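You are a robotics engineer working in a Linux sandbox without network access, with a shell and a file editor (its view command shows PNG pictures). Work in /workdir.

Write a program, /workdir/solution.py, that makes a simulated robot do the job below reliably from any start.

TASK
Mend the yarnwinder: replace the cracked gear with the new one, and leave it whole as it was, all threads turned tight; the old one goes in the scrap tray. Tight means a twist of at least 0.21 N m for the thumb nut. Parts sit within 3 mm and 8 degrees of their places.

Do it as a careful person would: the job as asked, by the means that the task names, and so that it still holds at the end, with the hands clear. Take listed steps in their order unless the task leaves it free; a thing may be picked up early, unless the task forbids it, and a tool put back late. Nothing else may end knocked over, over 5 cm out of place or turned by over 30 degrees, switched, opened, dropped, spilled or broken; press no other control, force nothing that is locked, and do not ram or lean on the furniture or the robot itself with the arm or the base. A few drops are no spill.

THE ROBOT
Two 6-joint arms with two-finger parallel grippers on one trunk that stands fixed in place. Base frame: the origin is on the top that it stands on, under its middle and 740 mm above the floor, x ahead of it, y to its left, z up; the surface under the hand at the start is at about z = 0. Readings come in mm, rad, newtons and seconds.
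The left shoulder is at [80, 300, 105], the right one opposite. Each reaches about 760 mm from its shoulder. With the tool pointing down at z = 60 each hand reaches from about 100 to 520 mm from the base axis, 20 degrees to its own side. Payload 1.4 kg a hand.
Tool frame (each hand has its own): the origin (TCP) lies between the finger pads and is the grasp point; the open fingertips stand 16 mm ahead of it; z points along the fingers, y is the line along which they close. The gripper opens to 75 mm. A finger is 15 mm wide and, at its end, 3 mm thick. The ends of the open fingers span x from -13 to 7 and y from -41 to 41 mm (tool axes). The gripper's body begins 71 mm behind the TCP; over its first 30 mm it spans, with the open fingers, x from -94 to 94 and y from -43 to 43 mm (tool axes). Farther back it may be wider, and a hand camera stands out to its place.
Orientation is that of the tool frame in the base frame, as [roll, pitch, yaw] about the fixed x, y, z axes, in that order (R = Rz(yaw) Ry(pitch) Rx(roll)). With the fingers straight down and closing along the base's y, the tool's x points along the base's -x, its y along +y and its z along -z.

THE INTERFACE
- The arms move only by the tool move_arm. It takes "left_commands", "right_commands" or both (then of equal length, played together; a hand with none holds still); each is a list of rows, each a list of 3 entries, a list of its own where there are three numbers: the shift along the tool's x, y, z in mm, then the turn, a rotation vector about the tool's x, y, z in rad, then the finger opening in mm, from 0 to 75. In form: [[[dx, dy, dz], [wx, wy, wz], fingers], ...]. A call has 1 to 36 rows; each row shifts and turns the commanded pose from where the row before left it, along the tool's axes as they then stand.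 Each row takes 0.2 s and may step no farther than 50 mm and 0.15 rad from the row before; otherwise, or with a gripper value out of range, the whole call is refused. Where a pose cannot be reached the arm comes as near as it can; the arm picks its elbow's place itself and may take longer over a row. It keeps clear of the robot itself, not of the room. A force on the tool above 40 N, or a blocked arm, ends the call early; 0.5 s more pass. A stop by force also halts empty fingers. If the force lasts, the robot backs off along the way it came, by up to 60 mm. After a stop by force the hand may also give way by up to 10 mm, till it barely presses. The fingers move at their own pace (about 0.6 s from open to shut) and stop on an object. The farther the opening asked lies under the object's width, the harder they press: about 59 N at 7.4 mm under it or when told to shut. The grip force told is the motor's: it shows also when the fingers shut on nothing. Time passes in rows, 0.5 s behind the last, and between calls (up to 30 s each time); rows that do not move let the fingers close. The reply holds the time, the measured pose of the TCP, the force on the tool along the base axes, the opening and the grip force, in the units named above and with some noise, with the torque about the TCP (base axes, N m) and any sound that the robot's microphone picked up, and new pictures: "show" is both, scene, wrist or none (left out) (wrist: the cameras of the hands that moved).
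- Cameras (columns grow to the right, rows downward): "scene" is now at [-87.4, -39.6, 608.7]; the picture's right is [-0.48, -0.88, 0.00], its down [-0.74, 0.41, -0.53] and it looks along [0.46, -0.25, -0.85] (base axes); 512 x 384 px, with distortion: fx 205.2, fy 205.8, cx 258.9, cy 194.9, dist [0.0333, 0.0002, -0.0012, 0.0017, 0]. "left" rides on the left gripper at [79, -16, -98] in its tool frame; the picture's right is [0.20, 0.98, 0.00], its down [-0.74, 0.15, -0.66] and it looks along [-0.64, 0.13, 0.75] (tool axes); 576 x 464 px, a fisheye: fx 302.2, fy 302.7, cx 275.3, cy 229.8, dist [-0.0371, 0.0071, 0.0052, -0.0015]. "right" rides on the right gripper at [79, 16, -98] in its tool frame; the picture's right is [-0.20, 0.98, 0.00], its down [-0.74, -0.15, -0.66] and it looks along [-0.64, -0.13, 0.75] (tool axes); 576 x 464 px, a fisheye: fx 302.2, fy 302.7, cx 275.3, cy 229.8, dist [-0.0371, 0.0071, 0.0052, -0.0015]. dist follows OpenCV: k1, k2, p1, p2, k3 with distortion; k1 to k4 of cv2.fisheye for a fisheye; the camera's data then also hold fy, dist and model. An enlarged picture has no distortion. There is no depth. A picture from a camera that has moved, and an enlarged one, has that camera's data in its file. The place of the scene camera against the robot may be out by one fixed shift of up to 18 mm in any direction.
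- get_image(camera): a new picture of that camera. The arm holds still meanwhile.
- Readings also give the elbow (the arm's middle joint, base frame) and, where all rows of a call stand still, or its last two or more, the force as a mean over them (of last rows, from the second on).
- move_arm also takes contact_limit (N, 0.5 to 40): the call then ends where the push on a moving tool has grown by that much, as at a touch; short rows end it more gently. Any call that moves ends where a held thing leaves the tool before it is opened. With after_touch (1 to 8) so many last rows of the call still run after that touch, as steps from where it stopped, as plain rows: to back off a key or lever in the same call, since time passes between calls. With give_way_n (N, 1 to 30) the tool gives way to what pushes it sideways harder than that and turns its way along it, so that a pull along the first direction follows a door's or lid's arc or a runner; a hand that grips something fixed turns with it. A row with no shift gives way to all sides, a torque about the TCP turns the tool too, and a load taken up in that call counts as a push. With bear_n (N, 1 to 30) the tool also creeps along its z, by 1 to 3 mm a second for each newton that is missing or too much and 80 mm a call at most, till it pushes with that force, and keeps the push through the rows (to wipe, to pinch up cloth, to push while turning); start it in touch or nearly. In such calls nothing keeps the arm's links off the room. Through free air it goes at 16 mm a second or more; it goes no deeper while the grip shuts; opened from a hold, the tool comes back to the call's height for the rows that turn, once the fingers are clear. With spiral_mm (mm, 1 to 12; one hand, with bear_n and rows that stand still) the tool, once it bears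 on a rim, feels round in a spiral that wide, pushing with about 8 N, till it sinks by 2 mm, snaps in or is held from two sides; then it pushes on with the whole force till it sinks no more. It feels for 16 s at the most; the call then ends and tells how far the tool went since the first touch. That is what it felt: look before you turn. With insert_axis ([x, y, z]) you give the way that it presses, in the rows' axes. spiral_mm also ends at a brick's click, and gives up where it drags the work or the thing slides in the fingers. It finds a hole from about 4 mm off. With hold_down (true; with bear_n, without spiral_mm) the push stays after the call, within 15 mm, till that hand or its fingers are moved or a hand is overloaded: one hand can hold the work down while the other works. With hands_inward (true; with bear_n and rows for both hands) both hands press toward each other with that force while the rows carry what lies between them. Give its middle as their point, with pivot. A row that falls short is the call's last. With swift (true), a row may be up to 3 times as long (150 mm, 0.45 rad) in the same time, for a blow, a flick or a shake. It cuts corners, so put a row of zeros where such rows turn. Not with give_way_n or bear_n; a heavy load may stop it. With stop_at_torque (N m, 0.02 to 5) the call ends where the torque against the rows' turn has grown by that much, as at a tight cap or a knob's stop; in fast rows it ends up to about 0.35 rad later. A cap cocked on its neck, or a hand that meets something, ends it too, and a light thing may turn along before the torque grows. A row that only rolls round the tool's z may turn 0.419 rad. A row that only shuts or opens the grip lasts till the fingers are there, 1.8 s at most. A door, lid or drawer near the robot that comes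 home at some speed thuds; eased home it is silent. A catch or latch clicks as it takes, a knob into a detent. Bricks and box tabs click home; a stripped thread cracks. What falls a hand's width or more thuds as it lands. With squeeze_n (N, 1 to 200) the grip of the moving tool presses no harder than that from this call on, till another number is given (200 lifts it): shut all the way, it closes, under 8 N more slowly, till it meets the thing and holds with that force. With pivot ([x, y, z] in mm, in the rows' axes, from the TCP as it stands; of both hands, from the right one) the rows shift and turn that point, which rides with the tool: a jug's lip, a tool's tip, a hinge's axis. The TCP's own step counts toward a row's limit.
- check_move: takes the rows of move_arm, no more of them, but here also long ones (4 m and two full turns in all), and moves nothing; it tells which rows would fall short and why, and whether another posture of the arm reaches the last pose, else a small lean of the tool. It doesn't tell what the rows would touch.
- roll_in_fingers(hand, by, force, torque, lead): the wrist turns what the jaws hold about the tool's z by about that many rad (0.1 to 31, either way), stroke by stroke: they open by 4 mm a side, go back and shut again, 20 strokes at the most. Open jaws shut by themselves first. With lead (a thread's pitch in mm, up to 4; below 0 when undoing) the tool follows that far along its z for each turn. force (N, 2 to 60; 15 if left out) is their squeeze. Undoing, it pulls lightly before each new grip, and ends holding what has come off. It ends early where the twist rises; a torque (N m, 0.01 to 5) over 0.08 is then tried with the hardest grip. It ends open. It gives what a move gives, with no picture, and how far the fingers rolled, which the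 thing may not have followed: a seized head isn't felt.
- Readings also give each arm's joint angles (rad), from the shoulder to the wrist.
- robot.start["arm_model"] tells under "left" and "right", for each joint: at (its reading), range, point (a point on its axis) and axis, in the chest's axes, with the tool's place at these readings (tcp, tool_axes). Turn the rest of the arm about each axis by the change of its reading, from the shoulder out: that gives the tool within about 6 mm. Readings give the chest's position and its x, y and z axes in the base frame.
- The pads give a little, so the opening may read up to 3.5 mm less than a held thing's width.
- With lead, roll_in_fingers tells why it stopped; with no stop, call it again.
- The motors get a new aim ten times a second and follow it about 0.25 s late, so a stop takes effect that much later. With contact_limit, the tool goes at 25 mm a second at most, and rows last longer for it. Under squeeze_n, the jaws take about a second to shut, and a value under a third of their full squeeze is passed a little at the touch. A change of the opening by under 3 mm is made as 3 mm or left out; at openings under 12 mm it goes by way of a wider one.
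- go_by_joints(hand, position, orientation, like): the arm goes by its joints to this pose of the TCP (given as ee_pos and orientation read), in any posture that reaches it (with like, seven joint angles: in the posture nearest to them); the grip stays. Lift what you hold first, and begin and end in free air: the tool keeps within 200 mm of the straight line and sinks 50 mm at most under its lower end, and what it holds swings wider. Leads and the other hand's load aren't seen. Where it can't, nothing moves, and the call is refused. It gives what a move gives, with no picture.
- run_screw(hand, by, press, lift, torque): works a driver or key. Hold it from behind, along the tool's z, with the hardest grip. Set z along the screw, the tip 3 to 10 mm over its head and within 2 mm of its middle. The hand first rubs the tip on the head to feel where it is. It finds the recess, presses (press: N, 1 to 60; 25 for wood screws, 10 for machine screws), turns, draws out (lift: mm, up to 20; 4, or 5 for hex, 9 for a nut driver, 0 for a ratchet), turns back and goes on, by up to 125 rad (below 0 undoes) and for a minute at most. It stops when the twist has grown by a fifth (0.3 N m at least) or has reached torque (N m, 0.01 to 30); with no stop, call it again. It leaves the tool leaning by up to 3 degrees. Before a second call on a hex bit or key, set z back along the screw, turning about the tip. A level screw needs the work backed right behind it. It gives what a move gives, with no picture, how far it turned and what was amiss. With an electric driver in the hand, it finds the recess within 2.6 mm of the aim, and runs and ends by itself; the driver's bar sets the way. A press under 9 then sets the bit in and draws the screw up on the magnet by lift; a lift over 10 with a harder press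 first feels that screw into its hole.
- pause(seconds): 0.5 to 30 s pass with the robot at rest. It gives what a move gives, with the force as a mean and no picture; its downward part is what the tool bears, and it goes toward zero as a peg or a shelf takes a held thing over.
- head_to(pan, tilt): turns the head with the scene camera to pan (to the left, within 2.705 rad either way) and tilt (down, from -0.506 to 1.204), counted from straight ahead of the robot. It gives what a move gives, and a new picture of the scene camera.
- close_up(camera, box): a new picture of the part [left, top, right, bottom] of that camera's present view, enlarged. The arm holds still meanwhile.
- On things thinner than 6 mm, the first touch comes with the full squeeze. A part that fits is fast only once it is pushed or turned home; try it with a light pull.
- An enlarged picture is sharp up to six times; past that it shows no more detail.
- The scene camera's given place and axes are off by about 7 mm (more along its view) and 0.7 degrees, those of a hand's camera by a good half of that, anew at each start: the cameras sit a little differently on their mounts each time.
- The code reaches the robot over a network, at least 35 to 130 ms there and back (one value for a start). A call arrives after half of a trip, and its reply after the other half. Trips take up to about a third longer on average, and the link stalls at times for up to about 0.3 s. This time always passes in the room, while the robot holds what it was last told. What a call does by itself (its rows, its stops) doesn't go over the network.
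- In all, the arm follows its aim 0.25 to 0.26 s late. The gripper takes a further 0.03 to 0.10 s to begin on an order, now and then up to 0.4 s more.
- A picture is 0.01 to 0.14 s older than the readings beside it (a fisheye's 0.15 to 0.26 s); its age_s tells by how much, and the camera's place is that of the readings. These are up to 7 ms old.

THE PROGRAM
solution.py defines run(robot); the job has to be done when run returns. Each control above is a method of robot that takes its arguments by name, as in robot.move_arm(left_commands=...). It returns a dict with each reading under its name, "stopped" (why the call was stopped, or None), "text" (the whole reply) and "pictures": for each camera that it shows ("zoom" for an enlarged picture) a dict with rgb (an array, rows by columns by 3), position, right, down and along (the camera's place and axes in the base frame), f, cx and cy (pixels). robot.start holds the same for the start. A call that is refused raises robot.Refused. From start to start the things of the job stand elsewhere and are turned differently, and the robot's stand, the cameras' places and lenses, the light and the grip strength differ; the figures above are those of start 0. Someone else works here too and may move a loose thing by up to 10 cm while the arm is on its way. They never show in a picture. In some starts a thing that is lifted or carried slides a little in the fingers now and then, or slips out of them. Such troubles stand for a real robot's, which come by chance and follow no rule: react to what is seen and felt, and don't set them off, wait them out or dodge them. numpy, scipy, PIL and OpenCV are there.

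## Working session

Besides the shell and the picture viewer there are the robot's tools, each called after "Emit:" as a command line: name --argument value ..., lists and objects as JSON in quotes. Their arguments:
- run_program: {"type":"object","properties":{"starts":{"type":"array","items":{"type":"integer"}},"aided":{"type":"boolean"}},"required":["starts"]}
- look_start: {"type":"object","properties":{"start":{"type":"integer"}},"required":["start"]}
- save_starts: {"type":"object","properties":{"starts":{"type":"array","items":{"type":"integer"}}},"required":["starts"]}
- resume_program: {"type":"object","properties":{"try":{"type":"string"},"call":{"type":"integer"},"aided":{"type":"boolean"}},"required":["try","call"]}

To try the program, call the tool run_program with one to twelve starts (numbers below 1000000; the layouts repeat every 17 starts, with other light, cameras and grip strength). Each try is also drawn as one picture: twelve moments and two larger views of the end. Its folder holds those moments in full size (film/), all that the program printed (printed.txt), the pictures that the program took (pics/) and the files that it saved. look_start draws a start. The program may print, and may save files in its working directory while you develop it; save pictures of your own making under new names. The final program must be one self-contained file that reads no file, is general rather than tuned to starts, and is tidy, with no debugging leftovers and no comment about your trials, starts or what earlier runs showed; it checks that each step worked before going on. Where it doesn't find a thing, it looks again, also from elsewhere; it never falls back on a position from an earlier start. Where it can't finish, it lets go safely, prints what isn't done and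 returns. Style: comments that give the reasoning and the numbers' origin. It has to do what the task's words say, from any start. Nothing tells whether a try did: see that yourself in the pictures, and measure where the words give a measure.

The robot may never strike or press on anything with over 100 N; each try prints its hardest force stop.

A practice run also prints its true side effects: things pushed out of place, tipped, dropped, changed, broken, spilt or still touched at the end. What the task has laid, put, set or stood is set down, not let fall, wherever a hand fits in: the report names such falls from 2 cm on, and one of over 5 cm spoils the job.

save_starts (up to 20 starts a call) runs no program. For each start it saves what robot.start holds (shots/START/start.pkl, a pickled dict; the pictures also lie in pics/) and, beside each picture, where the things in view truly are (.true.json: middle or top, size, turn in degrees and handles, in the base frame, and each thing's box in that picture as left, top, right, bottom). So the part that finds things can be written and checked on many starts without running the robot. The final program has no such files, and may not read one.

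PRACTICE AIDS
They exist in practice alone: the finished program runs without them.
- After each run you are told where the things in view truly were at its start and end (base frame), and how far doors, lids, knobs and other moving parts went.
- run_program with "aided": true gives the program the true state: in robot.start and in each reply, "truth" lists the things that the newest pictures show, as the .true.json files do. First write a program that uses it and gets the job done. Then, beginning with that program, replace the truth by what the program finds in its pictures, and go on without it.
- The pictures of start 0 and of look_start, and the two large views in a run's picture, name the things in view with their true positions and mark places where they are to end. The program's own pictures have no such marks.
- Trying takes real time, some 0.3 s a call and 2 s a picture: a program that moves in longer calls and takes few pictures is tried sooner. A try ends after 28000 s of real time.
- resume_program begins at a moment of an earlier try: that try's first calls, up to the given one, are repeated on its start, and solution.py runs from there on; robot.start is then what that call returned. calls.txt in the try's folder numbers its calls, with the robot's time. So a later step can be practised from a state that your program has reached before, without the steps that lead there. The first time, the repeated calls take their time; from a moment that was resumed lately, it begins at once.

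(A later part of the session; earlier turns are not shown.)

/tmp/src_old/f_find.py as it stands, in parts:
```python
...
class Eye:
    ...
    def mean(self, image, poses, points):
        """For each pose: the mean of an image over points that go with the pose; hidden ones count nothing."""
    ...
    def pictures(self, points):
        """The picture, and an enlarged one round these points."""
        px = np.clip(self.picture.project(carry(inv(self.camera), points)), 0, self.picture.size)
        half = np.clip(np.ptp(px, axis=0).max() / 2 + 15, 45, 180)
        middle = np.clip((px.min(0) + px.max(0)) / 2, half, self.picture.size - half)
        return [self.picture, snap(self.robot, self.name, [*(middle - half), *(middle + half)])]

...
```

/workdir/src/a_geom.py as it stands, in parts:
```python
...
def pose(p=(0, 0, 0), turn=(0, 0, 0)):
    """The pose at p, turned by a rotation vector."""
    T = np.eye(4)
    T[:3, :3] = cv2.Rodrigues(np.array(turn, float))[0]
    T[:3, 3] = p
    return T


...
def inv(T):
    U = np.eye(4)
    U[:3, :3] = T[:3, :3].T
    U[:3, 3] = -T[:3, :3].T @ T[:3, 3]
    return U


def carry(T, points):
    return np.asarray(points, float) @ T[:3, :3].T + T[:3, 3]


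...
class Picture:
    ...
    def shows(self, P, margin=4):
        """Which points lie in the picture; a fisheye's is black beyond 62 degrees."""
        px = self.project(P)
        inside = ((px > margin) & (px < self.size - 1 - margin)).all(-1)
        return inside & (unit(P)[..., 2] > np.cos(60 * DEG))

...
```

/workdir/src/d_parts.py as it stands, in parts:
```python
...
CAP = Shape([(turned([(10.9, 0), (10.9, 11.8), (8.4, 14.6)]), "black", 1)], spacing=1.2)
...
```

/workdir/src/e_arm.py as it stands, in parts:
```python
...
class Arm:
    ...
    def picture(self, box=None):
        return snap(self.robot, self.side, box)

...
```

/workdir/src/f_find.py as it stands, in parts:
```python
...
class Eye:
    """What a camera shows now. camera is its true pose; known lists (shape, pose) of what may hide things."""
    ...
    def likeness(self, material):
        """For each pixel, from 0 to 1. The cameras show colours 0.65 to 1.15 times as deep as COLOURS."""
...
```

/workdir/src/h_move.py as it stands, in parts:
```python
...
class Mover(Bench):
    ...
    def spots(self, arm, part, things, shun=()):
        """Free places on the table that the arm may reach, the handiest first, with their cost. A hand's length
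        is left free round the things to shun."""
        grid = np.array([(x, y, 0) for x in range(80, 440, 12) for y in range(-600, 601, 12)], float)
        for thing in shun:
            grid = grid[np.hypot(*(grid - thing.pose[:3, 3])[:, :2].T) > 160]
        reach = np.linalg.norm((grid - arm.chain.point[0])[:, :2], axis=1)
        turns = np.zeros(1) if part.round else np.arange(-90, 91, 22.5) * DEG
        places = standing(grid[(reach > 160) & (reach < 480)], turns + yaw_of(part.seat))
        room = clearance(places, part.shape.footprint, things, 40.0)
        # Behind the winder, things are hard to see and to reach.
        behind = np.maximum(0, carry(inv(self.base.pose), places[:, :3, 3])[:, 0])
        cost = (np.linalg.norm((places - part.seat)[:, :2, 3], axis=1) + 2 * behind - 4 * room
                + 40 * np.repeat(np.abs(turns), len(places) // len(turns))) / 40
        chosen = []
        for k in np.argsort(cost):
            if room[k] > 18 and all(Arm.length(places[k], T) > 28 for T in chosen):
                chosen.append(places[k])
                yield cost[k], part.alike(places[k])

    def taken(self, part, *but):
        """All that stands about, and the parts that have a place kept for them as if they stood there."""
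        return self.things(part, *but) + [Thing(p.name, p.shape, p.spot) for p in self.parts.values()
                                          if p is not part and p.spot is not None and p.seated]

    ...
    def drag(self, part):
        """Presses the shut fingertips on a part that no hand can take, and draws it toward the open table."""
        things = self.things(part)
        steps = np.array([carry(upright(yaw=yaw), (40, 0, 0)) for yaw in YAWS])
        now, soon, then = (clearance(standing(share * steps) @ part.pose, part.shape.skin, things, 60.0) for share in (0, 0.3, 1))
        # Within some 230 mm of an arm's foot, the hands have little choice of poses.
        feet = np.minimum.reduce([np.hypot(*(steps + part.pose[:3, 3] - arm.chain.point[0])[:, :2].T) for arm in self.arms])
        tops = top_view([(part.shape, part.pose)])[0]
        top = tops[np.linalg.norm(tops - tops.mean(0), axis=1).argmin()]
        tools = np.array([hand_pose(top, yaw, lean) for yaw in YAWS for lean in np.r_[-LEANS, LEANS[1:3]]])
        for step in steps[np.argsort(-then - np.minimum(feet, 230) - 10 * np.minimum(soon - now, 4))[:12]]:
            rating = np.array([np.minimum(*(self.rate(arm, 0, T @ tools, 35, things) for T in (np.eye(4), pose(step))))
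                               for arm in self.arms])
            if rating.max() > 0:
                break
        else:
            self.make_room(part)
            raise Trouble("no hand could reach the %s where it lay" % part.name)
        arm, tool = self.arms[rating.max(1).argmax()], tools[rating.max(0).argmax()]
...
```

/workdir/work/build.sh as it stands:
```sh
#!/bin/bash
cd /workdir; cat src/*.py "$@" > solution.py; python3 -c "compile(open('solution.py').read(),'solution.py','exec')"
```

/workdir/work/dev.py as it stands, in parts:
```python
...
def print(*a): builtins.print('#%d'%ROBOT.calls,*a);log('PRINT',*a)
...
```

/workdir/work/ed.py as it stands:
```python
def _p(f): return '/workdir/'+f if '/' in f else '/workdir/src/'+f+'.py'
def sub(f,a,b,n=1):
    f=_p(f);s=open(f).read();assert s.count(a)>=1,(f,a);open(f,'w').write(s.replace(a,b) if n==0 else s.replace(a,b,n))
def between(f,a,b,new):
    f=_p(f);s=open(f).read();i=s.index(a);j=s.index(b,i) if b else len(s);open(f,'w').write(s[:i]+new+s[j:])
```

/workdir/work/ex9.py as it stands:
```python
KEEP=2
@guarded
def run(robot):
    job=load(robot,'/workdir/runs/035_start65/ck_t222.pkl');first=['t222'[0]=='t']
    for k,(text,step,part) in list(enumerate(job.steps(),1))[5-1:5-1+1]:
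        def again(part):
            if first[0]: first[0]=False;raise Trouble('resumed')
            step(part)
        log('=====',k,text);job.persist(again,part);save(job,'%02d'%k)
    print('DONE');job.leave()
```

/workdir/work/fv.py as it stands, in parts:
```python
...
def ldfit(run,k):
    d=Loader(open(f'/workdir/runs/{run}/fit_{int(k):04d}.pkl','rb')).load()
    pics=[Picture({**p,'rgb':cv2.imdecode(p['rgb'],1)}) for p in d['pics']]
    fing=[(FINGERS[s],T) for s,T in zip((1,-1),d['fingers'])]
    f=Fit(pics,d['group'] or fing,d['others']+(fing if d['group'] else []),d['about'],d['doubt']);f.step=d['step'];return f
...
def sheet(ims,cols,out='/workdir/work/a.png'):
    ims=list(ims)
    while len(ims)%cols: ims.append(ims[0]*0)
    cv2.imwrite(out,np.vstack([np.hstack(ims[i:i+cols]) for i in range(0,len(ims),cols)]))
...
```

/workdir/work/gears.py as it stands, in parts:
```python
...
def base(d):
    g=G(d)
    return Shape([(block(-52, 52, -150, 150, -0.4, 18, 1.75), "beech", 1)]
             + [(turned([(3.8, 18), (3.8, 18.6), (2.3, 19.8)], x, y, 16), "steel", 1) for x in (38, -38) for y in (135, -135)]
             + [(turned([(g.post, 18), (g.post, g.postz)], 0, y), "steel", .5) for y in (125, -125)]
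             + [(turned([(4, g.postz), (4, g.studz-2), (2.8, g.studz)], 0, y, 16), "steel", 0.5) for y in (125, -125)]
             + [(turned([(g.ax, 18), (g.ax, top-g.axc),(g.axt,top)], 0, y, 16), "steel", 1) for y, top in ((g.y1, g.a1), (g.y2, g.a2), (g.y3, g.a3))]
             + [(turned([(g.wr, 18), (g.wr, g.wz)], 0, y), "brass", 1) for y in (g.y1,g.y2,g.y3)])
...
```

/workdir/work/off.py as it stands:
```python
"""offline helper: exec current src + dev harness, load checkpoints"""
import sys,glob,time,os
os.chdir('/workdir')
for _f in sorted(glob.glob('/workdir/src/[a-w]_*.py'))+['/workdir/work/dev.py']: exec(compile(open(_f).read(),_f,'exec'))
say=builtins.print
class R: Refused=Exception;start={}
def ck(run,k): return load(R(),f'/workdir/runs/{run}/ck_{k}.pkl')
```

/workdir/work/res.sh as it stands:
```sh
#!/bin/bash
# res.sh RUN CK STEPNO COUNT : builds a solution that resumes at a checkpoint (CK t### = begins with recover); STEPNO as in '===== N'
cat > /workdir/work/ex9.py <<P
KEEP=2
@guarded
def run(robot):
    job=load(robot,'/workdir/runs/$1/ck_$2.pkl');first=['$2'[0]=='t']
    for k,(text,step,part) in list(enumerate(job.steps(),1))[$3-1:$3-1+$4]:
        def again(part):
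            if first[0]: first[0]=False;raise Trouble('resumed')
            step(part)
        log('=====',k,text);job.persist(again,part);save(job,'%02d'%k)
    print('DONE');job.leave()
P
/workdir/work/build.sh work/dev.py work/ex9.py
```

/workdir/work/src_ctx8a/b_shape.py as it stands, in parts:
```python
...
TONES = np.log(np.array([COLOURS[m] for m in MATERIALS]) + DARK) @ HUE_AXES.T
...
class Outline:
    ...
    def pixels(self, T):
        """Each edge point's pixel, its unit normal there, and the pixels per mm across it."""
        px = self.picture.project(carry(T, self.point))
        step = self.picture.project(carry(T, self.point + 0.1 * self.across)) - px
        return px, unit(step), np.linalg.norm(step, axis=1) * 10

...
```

```bash
cd /workdir; sed -n 50,80p work/dry.py; cp -r src work/src_ctx9a; (OMP_NUM_THREADS=1 timeout 570 python3 work/dry.py 1 0 2 3 4 5 7 > /tmp/d1.txt 2>&1 &  OMP_NUM_THREADS=1 timeout 570 python3 work/dry.py 1 8 10 11 12 13 16 > /tmp/d2.txt 2>&1; wait); cat /tmp/d1.txt /tmp/d2.txt | cut -c1-260
```

```text
        for a in job.arms[::-1]: job.park(a)
        bar=job.parts['bridge bar'];bar.spot=job.plan_aside(bar,gone=job.seated(CONE,CAP,CRANK,NUT))[2][0]
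        for k,(text,step,part) in enumerate(job.steps()):
            job.persist(step,part)
            if k<7: spots.append('%s%s(%d,%d%s)'%(part.name.split()[-1][:4],CARRY[-1][1].upper(),*carry(inv(job.base.pose),part.pose[:3,3])[:2],'' if part.round else ',%d'%(yaw_of(part.pose)/DEG)))
    except Trouble as e: OUT.append('FAILED '+str(e))
    say(n,' '.join(spots),'carries',len(CARRY),'sim %.0f cpu %.0f route %.0f'%(CLOCK[0],time.time()-t0,sum(TT)),OUT,flush=True)
0 coneR(-130,7) capR(-10,-208) cranR(-142,91,22) nutR(49,-232) nutR(-82,-376) barR(-46,247,-90) gearR(-58,-256) carries 18 sim 821 cpu 27 route 12 []
2 coneR(-6,-217) capR(-186,46) cranR(-186,-25,0) nutL(-6,238) nutR(-78,-373) barR(-102,-49,0) gearR(-186,130) carries 18 sim 827 cpu 22 route 11 []
3 coneR(-11,-227) capR(-107,144) cranR(-23,204,0) nutR(-59,264) nutR(-107,-251) barR(-107,-47,0) gearR(-203,72) carries 18 sim 781 cpu 20 route 8 []
4 coneR(-65,-227) capR(-185,48) cranR(-185,120,0) nutL(-89,192) nutR(-185,-47) barL(-113,-11,0) gearR(-197,-119) carries 18 sim 841 cpu 23 route 11 []
5 coneR(-11,-224) capR(-179,51) cranR(-179,123,0) nutL(-11,207) nutR(-179,-128) barL(-107,3,0) gearR(-191,-20) carries 18 sim 830 cpu 23 route 11 []
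7 coneR(-131,28) capR(12,196) cranR(-95,172,45) nutR(12,292) nutR(-83,-379) barR(48,-211,-67) gearR(-143,-319) carries 18 sim 921 cpu 37 route 22 []
8 coneR(-77,-230) capR(-41,201) cranR(-101,189,0) nutR(-89,261) nutR(-185,33) barR(-113,-2,0) gearR(-209,117) carries 18 sim 769 cpu 18 route 7 []
10 coneR(1,-219) capR(1,200) cranR(-142,236,0) nutR(13,248) nutR(-82,-387) barL(-70,200,-22) gearL(1,404) carries 18 sim 925 cpu 25 route 13 []
11 coneR(-124,-31) capR(-100,172) cranR(-76,232,0) nutR(-52,184) nutR(43,-211) barR(103,64,0) gearR(-100,-391) carries 18 sim 908 cpu 32 route 16 []
12 coneR(-10,-223) capR(-190,76) cranR(-190,148,0) nutR(-130,232) nutR(-106,-247) barR(-106,4,0) gearR(-190,-259) carries 18 sim 804 cpu 24 route 11 []
13 coneR(-13,-223) capR(-1,208) cranR(-181,40,0) nutR(-61,220) nutR(-85,-367) barR(-109,-43,0) gearR(-121,280) carries 18 sim 798 cpu 22 route 10 []
16 coneR(-5,-224) capR(-185,51) cranL(-53,207,0) nutL(-41,315) nutR(-77,-176) barL(-113,15,0) gearR(-209,-104) carries 18 sim 850 cpu 22 route 12 []
```

```bash
cd /workdir; cat > /tmp/e.py <<'EOF'
exec(open('/workdir/work/ed.py').read())
sub('h_move','''        # Behind the winder, things are hard to see and to reach.
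        behind = np.maximum(0, carry(inv(self.base.pose), places[:, :3, 3])[:, 0])
        cost = (np.linalg.norm((places - part.seat)[:, :2, 3], axis=1) + 2 * behind - 4 * room
''','''        # Behind the winder, things are hard to see and to reach.
        behind = np.maximum(0, carry(inv(self.base.pose), places[:, :3, 3])[:, 0])
        cost = (np.linalg.norm((places - part.seat)[:, :2, 3], axis=1) + 2 * (behind + self.cramp(places[:, :3, 3])) - 4 * room
''')
sub('h_move','''    def taken(self, part, *but):''','''    def cramp(self, points):
        """How far points lie within some 220 mm of an arm's foot, where the hands have little choice of poses."""
        return sum(np.maximum(0, 220 - np.hypot(*(points - arm.chain.point[0])[:, :2].T)) for arm in self.arms)

    def taken(self, part, *but):''')
between('h_move',"        # Within some 230 mm of an arm's foot","        tops = top_view","")
sub('h_move','-then - np.minimum(feet, 230) - 10','self.cramp(steps + part.pose[:3, 3]) - then - 10')
EOF
python3 /tmp/e.py
sed -i "s|spots.append('%s%s(%d,%d%s)'%(part.name.split()\[-1\]\[:4\],CARRY\[-1\]\[1\].upper(),\*carry(inv(job.base.pose),part.pose\[:3,3\])\[:2\],|spots.append('%s%s(%d,%d%s)'%(part.name.split()[-1][:4],CARRY[-1][1].upper()+'*'*int(np.hypot(part.pose[0,3]-60,max(0,abs(abs(part.pose[1,3])-300)-50))<150),*part.pose[:2,3],|" work/dry.py
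(OMP_NUM_THREADS=1 timeout 570 python3 work/dry.py 1 0 2 3 4 5 7 > /tmp/d1.txt 2>&1 &  OMP_NUM_THREADS=1 timeout 570 python3 work/dry.py 1 8 10 11 12 13 16 > /tmp/d2.txt 2>&1; wait); cat /tmp/d1.txt /tmp/d2.txt | cut -c1-260
```

```text
0 coneR(127,-83) capR*(151,-167) cranR(260,-335,0) nutR(176,-491) nutR(176,-563) barR(212,120,-90) gearR(92,-515) carries 18 sim 825 cpu 26 route 12 []
2 coneR(319,-275) capR(139,-12) cranR(139,-84,0) nutL(320,179) nutR(247,-407) barR(223,-108,0) gearR(139,71) carries 18 sim 828 cpu 24 route 12 []
3 coneR(271,-419) capR(319,11) cranR(139,-96,0) nutR(259,47) nutR(200,-479) barR(223,-156,0) gearR(139,23) carries 18 sim 788 cpu 20 route 8 []
4 coneR(271,-251) capR(139,24) cranR(139,96,0) nutL(236,167) nutR(139,-96) barL(211,-36,0) gearR(379,-239) carries 18 sim 844 cpu 26 route 15 []
5 coneR(308,-192) capR(140,83) cranL(308,239,0) nutL(308,311) nutR(140,-48) barL(212,35,0) gearR(140,23) carries 18 sim 850 cpu 23 route 12 []
7 coneR(104,-83) capR(235,48) cranR(259,108,-67) nutR(295,48) nutR(139,-504) barR(272,-360,-67) gearR(115,12) carries 18 sim 908 cpu 41 route 24 []
8 coneR(271,-359) capR(308,72) cranR(248,60,0) nutR(260,132) nutR(235,-443) barR(235,-132,0) gearR(140,-95) carries 18 sim 779 cpu 21 route 8 []
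10 coneR(223,-347) capR(223,71) cranR(79,95,0) nutR(235,119) nutR(139,-503) barL(151,72,-22) gearR(79,-563) carries 18 sim 937 cpu 31 route 18 []
11 coneR(104,-84) capR(116,84) cranR(164,107,-22) nutR(283,-324) nutR(139,-504) barR(320,-24,0) gearR(224,-288) carries 18 sim 913 cpu 34 route 18 []
12 coneR(295,-444) capR(104,-84) cranR(296,95,0) nutR(200,83) nutR(199,-467) barR(176,-108,0) gearR(127,-515) carries 18 sim 802 cpu 23 route 10 []
13 coneR(271,-347) capR(283,84) cranR(115,-72,0) nutR(223,96) nutR(211,-455) barR(187,-156,0) gearR*(79,-132) carries 18 sim 793 cpu 23 route 11 []
16 coneR(308,-204) capR(128,72) cranR(128,-59,0) nutL(272,215) nutR(224,-168) barL(200,23,0) gearR(128,12) carries 18 sim 851 cpu 24 route 13 []
```

```bash
cd /workdir; work/res.sh 034_start61 t882 15 1
```

```text
(no output)
```

Emit:
resume_program --try "034_start61" --call 882 --aided true

```text
start 61: the program ran to its end; ended at 2899 s after 1043 calls; force stops 0; side effects: cw cap is still touched; picture: runs/038_start61/film.png
truly, at the start (base frame, mm): new gear middle [91.0, -135.0, 32.0], turned -50.0 degrees; double gear middle [220.0, -130.0, 38.0], turned -90.0 degrees; bridge bar middle [220.0, -130.0, 62.0], turned -90.0 degrees; crank middle [203.0, -78.0, 91.0], turned -90.0 degrees; yarn cone middle [220.0, -175.0, 112.0], turned -90.0 degrees; thumb nut middle [220.0, -5.0, 74.0], turned -90.0 degrees; thumb nut middle [220.0, -255.0, 74.0], turned -90.0 degrees; axle cap middle [220.0, -78.0, 93.0], turned -90.0 degrees; cracked gear middle [220.0, -78.0, 52.0], turned -90.0 degrees; scrap top [260.0, -500.0, 4.0], turned -90.0 degrees; leaflet middle [411.0, -104.0, 133.0], turned -88.0 degrees; scrap tray middle [260.0, -500.0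, 14.0], turned -90.0 degrees
truly, at the end (base frame, mm): new gear middle [220.0, -78.0, 52.0], turned -151.0 degrees; double gear middle [220.0, -130.0, 38.0], turned -123.0 degrees; cone pinion middle [220.0, -175.0, 52.0], turned 163.0 degrees; bridge bar middle [219.0, -129.0, 61.0], turned -90.0 degrees; crank middle [202.0, -78.0, 91.0], turned -91.0 degrees; yarn cone middle [218.0, -357.0, 43.0], turned -91.0 degrees; thumb nut middle [220.0, -5.0, 74.0], turned -91.0 degrees; thumb nut middle [220.0, -255.0, 74.0], turned -170.0 degrees; axle cap middle [219.0, -78.0, 112.0], turned 129.0 degrees; leaflet middle [411.0, -104.0, 133.0], turned -88.0 degrees; scrap tray middle [260.0, -500.0, 14.0], turned -90.0 degrees
#883 Setback: resumed.
#907 Setback: the axle cap lies the other way up.
#941 Setback: the axle cap could not be stood up in one go.
#994 Setback: the axle cap is not where it was.
#1181 Setback: the axle cap does not go down to its seat.
#1292 Setback: the axle cap does not go down to its seat.
#1396 Setback: the axle cap does not go down to its seat.
#1503 Setback: the axle cap does not go down to its seat.
#1609 Setback: the axle cap does not go down to its seat.
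#1713 Setback: the axle cap does not go down to its seat.
#1826 Setback: the axle cap does not go down to its seat.
#1925 Setback: the axle cap does not go down to its seat.
#1925 FAILED Trouble('a step has failed 12 times')
```

```bash
cd /workdir; cut -c1-200 runs/038_start61/log.txt | grep -v "checkpoint" | awk '/#1100/{exit} {print}' | grep -v "travel\|BASE" | head -150
```

```text
===== 15 put on the axle cap
PRINT Setback: resumed.
   TROUBLE    #883 t0 l [182.3  33.2 117.1] yaw -41 lean 11 r-c [0. 0. 0. 0. 0. 0.] F [-2.  2. -2.] Mz -0.06 w 0.0
   LOST axle cap at [184.  32.  98.]
      fit2 CAP q0.97 len120 [-1.  -1.2  0.6  0.7 -0.1  1.6]
      fit3 CAP q0.78 len91 [ -0.1   3.7   0.5 -14.1  -1.3   6.2]
      fit4 CAP q0.73 len87 [ -0.6   5.2   1.  -14.3   0.6   8.7]
      fit5 CAP q0.98 len123 [-1.9 -5.1  0.7 -0.8  0.5  3.1]
      fit6 CAP q0.79 len91 [-4.   0.9 -0.  10.3  3.7  3.8]
      fit7 CAP q0.98 len121 [  5.    0.7   1.  -16.8  -4.1  -0.6]
      #893 spot axle cap by left: True [152.9  78.5   4.3] est-true [-0.1  0.9  3.5] yaw -91.7/-103 tilt 5.2/180
      fit9 CAP q0.97 len122 [-0.5 -0.9 -0.1 -0.5  0.9  0.9]
      #896 axle cap at [152.  79.   4.] est-true [-0.9  1.4  3.3] yaw -90.8/-103 tilt 4.2/180
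      fit11 CAP q0.99 len125 [ 0.3  0.2 -0.5 -2.5  1.9  0.4]
      #899 axle cap at [152.2  78.7   3.6] est-true [-0.4  0.8  2.9] yaw -90.4/-103 tilt 1.5/180
   FOUND axle cap [152.2  78.7   0. ] est-true [-0.4  0.6 -0.7] yaw -90.4/-103 tilt 0.0/180
      fit13 CAP q1.00 len63 [ 1.5  1.3  0.6 -0.  -0.1  0. ]
      #902 axle cap at [153.5  77.2   0.6] est-true [ 0.9 -0.9 -0.1] yaw -90.4/-103 tilt 0.1/180
      fit15 CAP q0.96 len115 [ 0.3  0.7  0.3 -0.  -0.   0. ]
      #905 axle cap at [154.2  76.8   0.9] est-true [ 1.6 -1.2  0.2] yaw -90.4/-103 tilt 0.1/180
RING axle cap 1 [0.12, np.float32(0.13325566)]
PRINT Setback: the axle cap lies the other way up.
   TROUBLE    #907 t1551 l [151.7  79.7  34.3] yaw -50 lean 10 r-c [-0.2  0.5  0.3  0.1  0.1 -0.2] F [-0.  0.  2.] Mz -0.05 w 38.0
      fit17 CAP q1.00 len56 [-2.8  0.5  2.2  0.3  0.3  0. ]
      #912 axle cap at [153.7  79.6  13.3] est-true [ 1.1  1.5 -2. ] yaw 160.7/-103 tilt 179.6/180
      fit19 CAP q0.89 len99 [-0.1 -0.2 -0.5  0.4 -0.9 -0. ]
      #915 axle cap at [153.9  79.7  13.8] est-true [ 1.4  1.7 -1.5] yaw -4.3/-103 tilt 179.2/180
   reach_for  #916 t1574 r [150.7  71.   19.4] yaw 70 lean 41 r-c [-0.1 -0.1  0.7  0.1  0.  -0.1] F [-1. -1.  2.] Mz -0.04 w 38.6
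   close_on   #917 t1576 r [151.2  71.7  19.6] yaw 70 lean 41 r-c [ 0.5  0.6  0.9  0.4  0.  -0.2] F [-1. -2.  2.] Mz -0.01 w 20.7
      fit21 CAP q0.89 len57 [-0.7 -0.3 -0.5  0.  -0.7 -0. ]
      #920 axle cap at [155.1  81.4  54.1] est-true [ 0.6  1.5 -1.2] yaw 16.8/-103 tilt 178.3/180
   lift       #920 t1579 r [151.9  73.5  58.9] yaw 70 lean 41 r-c [ 0.5  2.9 -0.9  0.5 -0.1 -0.1] F [ 0.  0. -4.] Mz 0.02 w 20.7
      fit22 TRAY q0.24 len101 [-27.5  11.8  -0.7   0.4  -1.2   9. ]
      fit23 TRAY q0.22 len91 [-39.1  18.6  -0.1  -0.5  -0.9   6.9]
      fit24 TRAY q0.73 len283 [-52.3   0.9  -2.   -1.4   2.7  -0.8]
      fit25 TRAY q0.15 len61 [-42.8   3.6   0.2  -1.4  -0.6  -5.3]
      fit26 TRAY q0.20 len109 [-21.7   1.1   0.3  -1.1   0.1 -29.4]
      fit27 TRAY q0.11 len64 [-9.3 10.  -0.8  4.2  0.4  9. ]
      #929 spot scrap tray by scene: True [ 267.7 -489.6    0. ] est-true [ 2.5 -0.7  0. ] yaw -0.9/0 tilt 0.0/0
      fit28 CONE q0.94 len228 [ 0.2 -3.5  0.2 -0.2 -0.1 -1.9]
      #930 spot yarn cone by scene: True [ 222.2 -346.5    0. ] est-true [ 0.5 -0.2 -0.9] yaw -2.2/-1 tilt 0.0/0
      fit30 TRAY q0.08 len28 [-23.    0.9  -3.   -0.2   0.3   1.3]
      fit31 TRAY q0.08 len28 [-12.8  13.   -1.   -0.2  -0.2   1.4]
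      fit32 TRAY q0.23 len116 [-20.7  15.3   2.7   0.1   1.    0.2]
      fit33 TRAY q0.30 len112 [-10.8  24.1   2.7   0.1   0.6   0.1]
      fit35 CAP q0.97 len32 [ 0.1 -0.1  0.2 -0.1  0.8  0.1]
      #936 axle cap at [ 142.  -505.1   50.3] est-true [-0.7  1.2 -4.9] yaw -151.2/52 tilt 107.3/107
   touch      #938 t1605 r [ 139.7 -502.5   19. ] yaw -130 lean 33 r-c [0. 0. 0. 0. 0. 0.] F [ 0. -2. -0.] Mz -0.03 w 20.7
         above seat -75.7 est-true [-0.7  2.2 -4.8] yaw -149.8/52 tilt 106.6/106
PRINT Setback: the axle cap could not be stood up in one go.
   TROUBLE    #941 t1611 r [ 132.  -515.6   66.7] yaw -130 lean 31 r-c [-0.1 -0.1 -0.3 -0.1  0.1  0.1] F [ 0. -1. -2.] Mz -0.02 w 37.8
   LOST axle cap at [ 141. -500.    0.]
      fit37 CAP q0.48 len46 [-16.9  -3.3   4.8  -3.6  -1.6  -3.7]
      fit38 CAP q0.44 len37 [-16.2  -2.9   5.1   1.5   0.   -1.6]
      fit39 CAP q0.46 len42 [ 11.9  -9.4   4.6  10.2 -17.6  -0.1]
      fit40 CAP q0.45 len40 [12.7  5.5  3.8 11.1  8.5  1. ]
      fit41 CAP q0.72 len62 [  4.3 -15.2   4.9  -0.4   0.9  -0.2]
      fit42 CAP q0.73 len65 [  4.4 -15.9   4.9  22.3   1.   -1.4]
      fit43 CAP q0.50 len43 [ -3.8 -16.4   5.   14.6 -13.3  -3.5]
      fit44 CAP q0.40 len38 [-12.4  12.4   4.5   0.4  -3.7  -5.3]
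      fit46 CAP q0.55 len33 [ -3.3 -10.6   2.5  -4.8  -0.1  -5.2]
      fit47 CAP q0.56 len32 [10.4 11.6  3.   6.  -0.5 -3.2]
      fit48 CAP q0.34 len38 [14.4  2.4  0.9  3.5 -0.9 -0.6]
      fit49 CAP q0.25 len29 [-8.6 -6.3  1.7  1.5 -3.8 -1.7]
      fit50 CAP q0.31 len32 [-12.4 -17.2  -1.5   7.8  -1.5  -0.5]
      fit51 CAP q0.24 len29 [-8.   6.   1.6 -2.  -2.2  2.2]
      fit52 CAP q0.15 len12 [-6.8 16.7  1.5  0.7 -2.7 -0.1]
      fit53 CAP q0.30 len35 [ 13.3  -2.7   3.1 -12.1   0.9   0. ]
      fit55 CAP q0.40 len41 [ -3.7 -15.6   4.6   7.6  -0.4   1.3]
      fit56 CAP q0.13 len7 [-3.8 17.7  3.8  3.2 -0.1  0.8]
      fit57 CAP q0.18 len20 [-4.   9.2  2.3 -1.   0.1  3.8]
      fit58 CAP q0.39 len33 [ -3.  -14.1   3.8   9.5   1.5   1.4]
      fit59 CAP q0.31 len12 [  3.8 -18.9   3.8   1.7   0.5   0. ]
      fit60 CAP q0.37 len24 [-22.5   0.6   0.3   0.5   4.4   2.4]
      fit61 CAP q0.19 len23 [ -7.7 -14.3   3.8  -1.4   1.   -0.6]
      fit62 CAP q0.18 len22 [-7.4 11.9  3.  -1.8 -0.6 -0.1]
      fit63 CAP q0.23 len29 [-3.7  2.2  0.   0.1 -0.1  0.7]
      fit64 CAP q0.92 len38 [-1.2 23.7  0.4  0.1 -0.1 -1.7]
      fit65 CAP q0.28 len23 [-2.5  1.2  0.   0.   0.   0.7]
      #977 spot axle cap by scene: False [ 141.  -500.2    0. ] est-true [ 0.8 -0.2 -3.7] yaw -149.8/47 tilt 0.0/84
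      fit66 CAP q0.00 len0 [0. 0. 0. 0. 0. 0.]
      fit67 CAP q0.00 len0 [0. 0. 0. 0. 0. 0.]
      fit68 CAP q0.00 len0 [0. 0. 0. 0. 0. 0.]
      fit69 CAP q0.77 len33 [  9.  -15.8  -1.6  -0.6 -11.7   4.3]
      fit70 CAP q0.83 len33 [10.5  4.2 -0.7  4.  -1.4  5.8]
      fit71 CAP q0.00 len0 [0. 0. 0. 0. 0. 0.]
      fit72 CAP q0.00 len0 [0. 0. 0. 0. 0. 0.]
      fit73 CAP q0.77 len32 [-14.4  -8.3  -1.5 -12.1   1.7   2.6]
      #985 spot axle cap by scene: False [ 141.  -500.2    0. ] est-true [ 0.8 -0.2 -3.7] yaw -149.8/47 tilt 0.0/84
      fit75 CAP q0.36 len34 [-9.5 -4.8  3.9  0.1 -0.1 -0.3]
      fit76 CAP q0.90 len113 [11.   7.5 -0.4  1.1  1.  11.4]
      #989 spot axle cap by right: True [ 139.4 -502.1    0. ] est-true [-0.9 -2.  -3.7] yaw -138.4/47 tilt 0.0/84
   FOUND axle cap [ 139.4 -502.1    0. ] est-true [-0.9 -2.  -3.7] yaw -138.4/47 tilt 0.0/84
      fit78 CAP q0.55 len35 [ 0.9  2.5 -0.5 -0.1 -0.1 -0. ]
      #992 axle cap NOT at [ 139.4 -502.1    0. ] est-true [-0.9 -2.  -3.7] yaw -138.4/47 tilt 0.0/84
      fit80 CAP q0.56 len70 [ 0.8  2.6 -0.3 -0.1 -0.2 -0. ]
      #994 axle cap NOT at [ 139.4 -502.1    0. ] est-true [-0.9 -2.  -3.7] yaw -138.4/47 tilt 0.0/84
PRINT Setback: the axle cap is not where it was.
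   TROUBLE    #994 t1649 r [ 137.7 -499.2   60.7] yaw -68 lean 9 r-c [-0.4  0.6  0.8  0.2  0.2 -0.1] F [ 1. -1.  2.] Mz -0.08 w 74.9
   LOST axle cap at [ 139. -502.    0.]
      fit82 CAP q0.21 len26 [ 4.4  5.   1.2  0.5 -4.3  0.5]
      fit83 CAP q0.25 len31 [-6.7  6.9  1.2  3.   0.9 -0.7]
      fit84 CAP q0.30 len23 [-16.4  11.9   5.1   3.8   1.    5.4]
      fit85 CAP q0.41 len37 [ 14.4   3.9   4.5 -18.5   0.1   7.6]
      fit88 CAP q0.49 len37 [ -2.4 -17.1   4.2   7.3   9.1  10.5]
      fit89 CAP q0.11 len7 [ 6.1 14.9  3.2  1.7  0.1 -0.2]
      fit90 CAP q0.11 len7 [ -6.1 -15.5   3.3  -1.6  -0.1   0.1]
      fit91 CAP q0.36 len31 [ -6.8 -13.1   3.9   8.   -4.8  -4.7]
      fit92 CAP q0.15 len19 [ 7.8 -7.4 -0.  -1.9  1.4 -0.1]
      fit93 CAP q0.13 len12 [ 1.  -0.7  0.5 -3.4 -0.  -0.2]
      fit94 CAP q0.29 len31 [ -4.9  -5.8   2.    8.  -17.4  -6.6]
      fit95 CAP q0.29 len14 [-10.2  22.4   0.2   0.    0.    0.3]
      fit96 CAP q0.27 len31 [  1.4 -12.8   0.1  -0.1  -0.1   0.1]
      fit97 CAP q0.23 len12 [-8.3 24.1  0.2 -0.   0.  -0.1]
      #1017 spot axle cap by scene: False [ 139.4 -502.1    0. ] est-true [-0.9 -2.  -3.7] yaw -138.4/47 tilt 0.0/84
      fit98 CAP q0.00 len0 [0. 0. 0. 0. 0. 0.]
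      fit99 CAP q0.00 len0 [0. 0. 0. 0. 0. 0.]
      fit100 CAP q0.00 len0 [0. 0. 0. 0. 0. 0.]
      fit101 CAP q0.79 len32 [ 13.4 -12.   -1.6   3.2 -11.2   4. ]
      fit102 CAP q0.00 len0 [0. 0. 0. 0. 0. 0.]
      fit103 CAP q0.75 len31 [-11.  -12.5  -1.5 -11.2  -2.    4.9]
      fit104 CAP q0.00 len0 [0. 0. 0. 0. 0. 0.]
      fit105 CAP q0.00 len0 [0. 0. 0. 0. 0. 0.]
      #1025 spot axle cap by scene: False [ 139.4 -502.1    0. ] est-true [-0.9 -2.  -3.7] yaw -138.4/47 tilt 0.0/84
      fit107 CAP q0.15 len11 [ 17.1 -17.1   4.5   0.1   0.1   0.8]
      #1029 spot axle cap by right: False [ 139.4 -502.1    0. ] est-true [-0.9 -2.  -3.7] yaw -138.4/47 tilt 0.0/84
      fit108 CAP q0.00 len0 [0. 0. 0. 0. 0. 0.]
      fit109 CAP q0.00 len0 [0. 0. 0. 0. 0. 0.]
      fit110 CAP q0.00 len0 [0. 0. 0. 0. 0. 0.]
      fit111 CAP q0.00 len0 [0. 0. 0. 0. 0. 0.]
      fit112 CAP q0.00 len0 [0. 0. 0. 0. 0. 0.]
      fit113 CAP q0.00 len0 [0. 0. 0. 0. 0. 0.]
      fit114 CAP q0.00 len0 [0. 0. 0. 0. 0. 0.]
      fit115 CAP q0.00 len0 [0. 0. 0. 0. 0. 0.]
      #1037 spot axle cap by right: False [ 139.4 -502.1    0. ] est-true [-0.9 -2.  -3.7] yaw -138.4/47 tilt 0.0/84
      fit117 CAP q0.05 len3 [ 18.2 -17.1   4.9   0.    0.1   0.5]
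      #1039 spot axle cap by right: False [ 139.4 -502.1    0. ] est-true [-0.9 -2.  -3.7] yaw -138.4/47 tilt 0.0/84
      fit118 CAP q0.00 len0 [0. 0. 0. 0. 0. 0.]
      fit119 CAP q0.00 len0 [0. 0. 0. 0. 0. 0.]
      fit120 CAP q0.00 len0 [0. 0. 0. 0. 0. 0.]
      fit121 CAP q0.00 len0 [0. 0. 0. 0. 0. 0.]
      fit122 CAP q0.00 len0 [0. 0. 0. 0. 0. 0.]
      fit123 CAP q0.00 len0 [0. 0. 0. 0. 0. 0.]
      fit124 CAP q0.00 len0 [0. 0. 0. 0. 0. 0.]
      fit125 CAP q0.00 len0 [0. 0. 0. 0. 0. 0.]
      #1047 spot axle cap by right: False [ 139.4 -502.1    0. ] est-true [-0.9 -2.  -3.7] yaw -138.4/47 tilt 0.0/84
      #1048 spot axle cap by left: False [ 139.4 -502.1    0. ]
      #1048 spot axle cap by left: False [ 139.4 -502.1    0. ]
      fit127 CAP q0.31 len35 [ 0.  -8.   0.  -0.1 -0.  -3.3]
      fit128 CAP q0.55 len17 [18.2 -1.3 -0.   0.  -0.1 -1. ]
```

```bash
cd /workdir; cat work/fv.py; cat work/zo.py; grep -n "def ring_strength" -A16 src/a_geom.py; cd work; python3 fv.py 038_start61:37w 038_start61:41 038_start61:46w 038_start61:55w 038_start61:76 038_start61:80
```

```text
"""fv.py OUT run:fit run:fit ... : draws saved fits (last picture of each; add w for the wide one)"""
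from vis import *
class Loader(pickle.Unpickler):
    def persistent_load(s,n): return globals()[n]
def ldfit(run,k):
    d=Loader(open(f'/workdir/runs/{run}/fit_{int(k):04d}.pkl','rb')).load()
    pics=[Picture({**p,'rgb':cv2.imdecode(p['rgb'],1)}) for p in d['pics']]
    fing=[(FINGERS[s],T) for s,T in zip((1,-1),d['fingers'])]
    f=Fit(pics,d['group'] or fing,d['others']+(fing if d['group'] else []),d['about'],d['doubt']);f.step=d['step'];return f
def show(f,i=-1,step=None,size=576):
    m=f.motion(step);im=draw(f.pictures[i],[(s,m@T) for s,T in f.group]+f.others,1.0,creases=f.creases,which=range(len(f.group)))
    out=np.zeros((576,576,3),np.uint8);out[:im.shape[0],:im.shape[1]]=im;return cv2.resize(out,(size,size),interpolation=cv2.INTER_AREA)
def sheet(ims,cols,out='/workdir/work/a.png'):
    ims=list(ims)
    while len(ims)%cols: ims.append(ims[0]*0)
    cv2.imwrite(out,np.vstack([np.hstack(ims[i:i+cols]) for i in range(0,len(ims),cols)]))
if __name__=='__main__':
    ims=[]
    for a in sys.argv[1:]:
        r,k=a.split(':');im=show(ldfit(r,k.rstrip('w')),0 if k.endswith('w') else -1);cv2.putText(im,a,(4,16),0,0.5,(0,0,255),1);ims.append(im)
    sheet(ims,min(3,len(ims)))
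"""zo.py HALF run:call ... : middles of the close-ups taken at those calls -> work/a.png"""
import glob,cv2,numpy as np,sys
h=int(sys.argv[1]);ims=[]
for a in sys.argv[2:]:
    r,k=a.split(':');d='/workdir/runs/'+r
    fs=sorted(glob.glob(d+'/pics/*_zoom.png'),key=lambda f:int(f.split('/')[-1].split('_')[0]))
    zs=[int(l.split()[0]) for l in open(d+'/calls.txt') if 'close_up' in l];zs=zs[len(zs)-len(fs):]
    i=int(np.abs(np.array(zs)-int(k)).argmin());im=cv2.imread(fs[i]);H,W=im.shape[:2];im=cv2.resize(im[H//2-h:H//2+h,W//2-h:W//2+h],(260,260),interpolation=cv2.INTER_AREA)
    cv2.putText(im,'%s:%d'%(r[-2:],zs[i]),(4,16),0,0.5,(0,0,255),1);ims.append(im)
while len(ims)>6 and len(ims)%6: ims.append(ims[0]*0)
cv2.imwrite('/workdir/work/a.png',np.vstack([np.hstack(ims[i:i+6]) for i in range(0,len(ims),6)]))
157:    def ring_strength(self, T, inner, outer):
158-        """How plainly a ring shows between two radii round the z axis of T (in the camera's frame): the change of
159-        log brightness across it that three quarters of its length reach."""
160-        angle, radius = np.meshgrid(np.arange(0, 360, 6) * DEG, np.linspace(inner, outer, 9))
161-        points = np.stack([radius * np.cos(angle), radius * np.sin(angle), 0 * radius], -1)
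162-        grey = cv2.GaussianBlur(np.log(self.rgb.mean(2) + DARK), (0, 0), 1.2)
163-        return np.percentile(np.ptp(self.at(self.project(carry(T, points)), grey), axis=0), 25)
164-
165-    def slopes(self, blur):
166-        """Slopes of the blurred log colour, along the rows and down the columns."""
167-        if blur not in self.blurred:
168-            image = cv2.GaussianBlur(np.log(self.rgb + DARK), (0, 0), blur)
169-            self.blurred[blur] = np.gradient(image, axis=1), np.gradient(image, axis=0)
170-        return self.blurred[blur]
```

View /workdir/work/a.png

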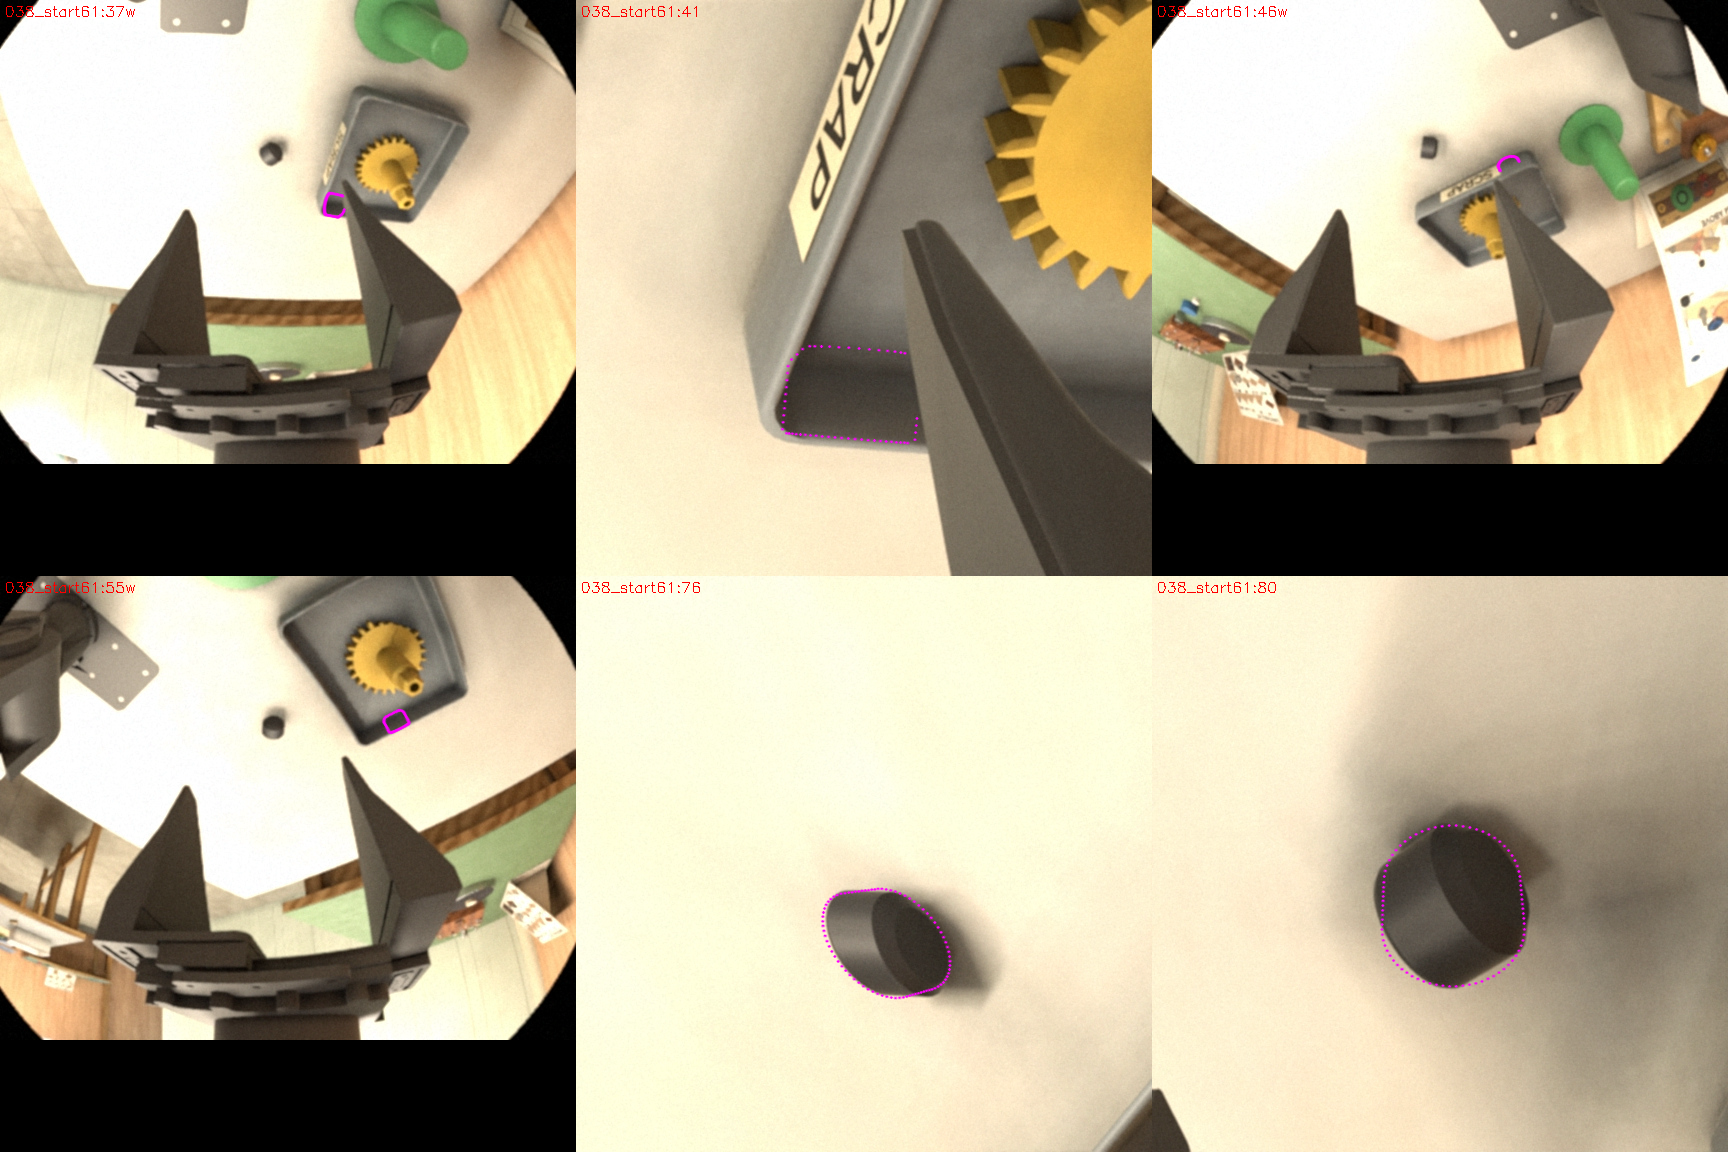

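```bash
cd /workdir; sed -n '/^COLOURS/,/^TONES/p;/^DARK/p;/^HUE_AXES/p' src/*.py | head -30; cat > /tmp/t.py <<'EOF'
import sys;sys.path.insert(0,'/workdir/work')
import os;os.chdir('/workdir/work')
from fv import *
exec(open('/workdir/src/e_arm.py').read());exec(open('/workdir/src/f_find.py').read())
job=None
ims=[]
for k,px in ((37,(271,152)),(46,(277,147)),(55,(273,150))):
    f=ldfit('038_start61',k);p=f.pictures[0]
    e=Eye(None,'right',p,p.read,[(s,p.read@T) for s,T in f.others])
    L=e.likeness(CAP.material[0]);u,v=px
    print(k,'cap rgb',p.rgb[v-4:v+5,u-4:u+5].reshape(-1,3).mean(0),'tone',e.tone[v-4:v+5,u-4:u+5].reshape(-1,3).mean(0),'want',TONES[CAP.material[0]]-TONES[0],'L',L[v-4:v+5,u-4:u+5].mean(),'table',p.rgb[v,u-40],e.tone[v,u-40])
    ims.append(cv2.cvtColor((L*255).astype(np.uint8),cv2.COLOR_GRAY2BGR))
sheet(ims,3)
EOF
python3 /tmp/t.py
```

```text
COLOURS = {
    "table": (160, 156, 140), "beech": (172, 138, 76), "walnut": (105, 68, 44), "steel": (135, 128, 115),
    "brass": (150, 105, 22), "red": (135, 36, 30), "knob": (170, 135, 78), "green": (66, 130, 70),
    "blue": (38, 72, 112), "black": (52, 50, 46), "ochre": (135, 108, 36), "orange": (180, 72, 18),
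    "slate": (75, 77, 73), "finger": (48, 46, 42), "bore": (60, 44, 32),
}
MATERIALS = list(COLOURS)
# Log colour as two hue axes and brightness; shading changes brightness, so that counts less.
HUE_AXES = np.array([[0.707, -0.707, 0], [0.408, 0.408, -0.816], [0.2, 0.2, 0.2]])
HUE_AXES = np.array([[0.707, -0.707, 0], [0.408, 0.408, -0.816], [0.2, 0.2, 0.2]])
DARK = 12.0  # added before the logarithm, to keep the grain of dark pixels down
DARK = 12.0  # added before the logarithm, to keep the grain of dark pixels down
TONES = np.log(np.array([COLOURS[m] for m in MATERIALS]) + DARK) @ HUE_AXES.T
37 cap rgb [102.85  94.2   83.46] tone [ 0.06  0.09 -0.58] want [ 0.01 -0.02 -0.59] L 0.1036170413623363 table [254. 255. 250.] [-0.   -0.02  0.01]
46 cap rgb [116.68 108.35  98.09] tone [ 0.05  0.06 -0.48] want [ 0.01 -0.02 -0.59] L 0.23214046582949818 table [254. 254. 236.] [-0.    0.02 -0.  ]
55 cap rgb [72.79 64.95 56.14] tone [ 0.07  0.11 -0.75] want [ 0.01 -0.02 -0.59] L 0.053980236651987 table [255. 253. 245.] [ 0.01 -0.    0.  ]
```

View /workdir/work/a.png

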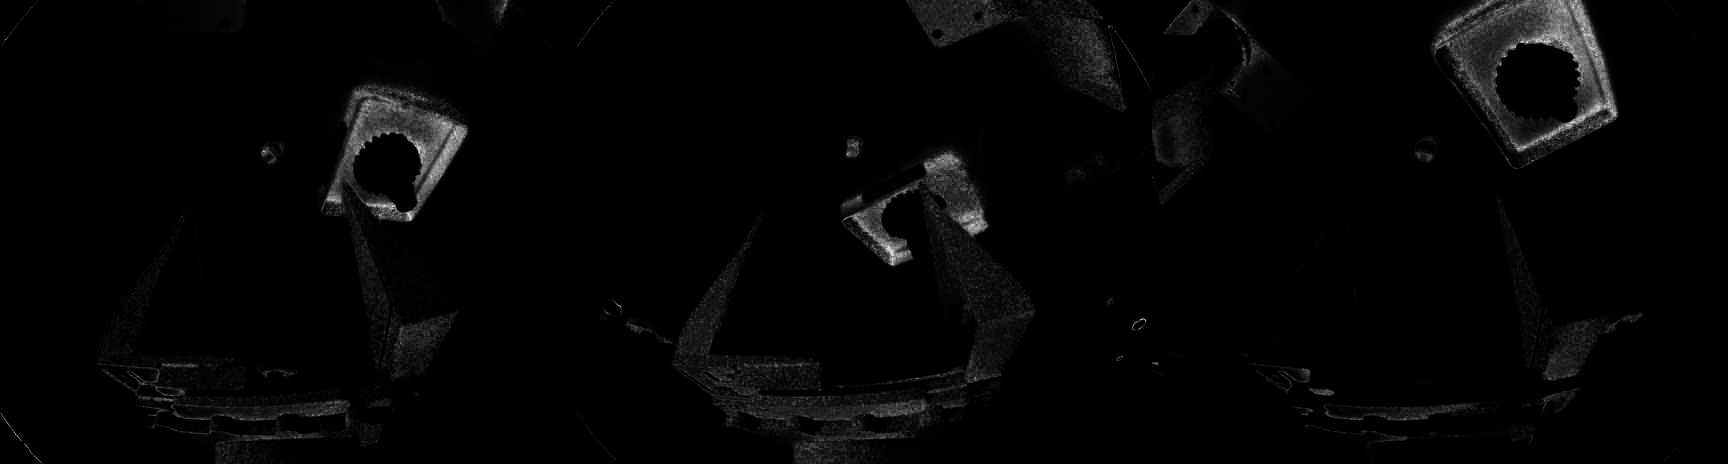

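```bash
cd /workdir; cat > /tmp/e.py <<'EOF'
exec(open('/workdir/work/ed.py').read())
between('f_find','        tones = self.tone[pixels[..., 1]','    def in_view','''        u, v = pixels.reshape(-1, 2)[bare & picture.shows(rays) | ~bare.any()].T
        order = np.argsort(-self.tone[v, u, 2])
        tones, lit = self.tone[v, u][order], int(0.7 * len(u)) + 1
        # Where the table is too bright for the camera it has lost its hue, so the next brightest places stand in.
        glare = picture.rgb[v, u].max(1)[order] > 245
        hues = tones[np.argsort(glare, kind="stable")[:max(300, lit - glare.sum())], :2]
        self.tone -= (*np.median(hues, axis=0), np.median(tones[:lit, 2]))

''')
EOF
python3 /tmp/e.py; python3 /tmp/t.py
```

```text
37 cap rgb [102.85  94.2   83.46] tone [-0.01 -0.04 -0.58] want [ 0.01 -0.02 -0.59] L 0.5266799119104745 table [254. 255. 250.] [-0.08 -0.15  0.01]
46 cap rgb [116.68 108.35  98.09] tone [-0.01 -0.05 -0.48] want [ 0.01 -0.02 -0.59] L 0.618956655317256 table [254. 254. 236.] [-0.06 -0.1  -0.  ]
55 cap rgb [72.79 64.95 56.14] tone [ 0.01 -0.02 -0.75] want [ 0.01 -0.02 -0.59] L 0.5000236521174396 table [255. 253. 245.] [-0.06 -0.13  0.  ]
```

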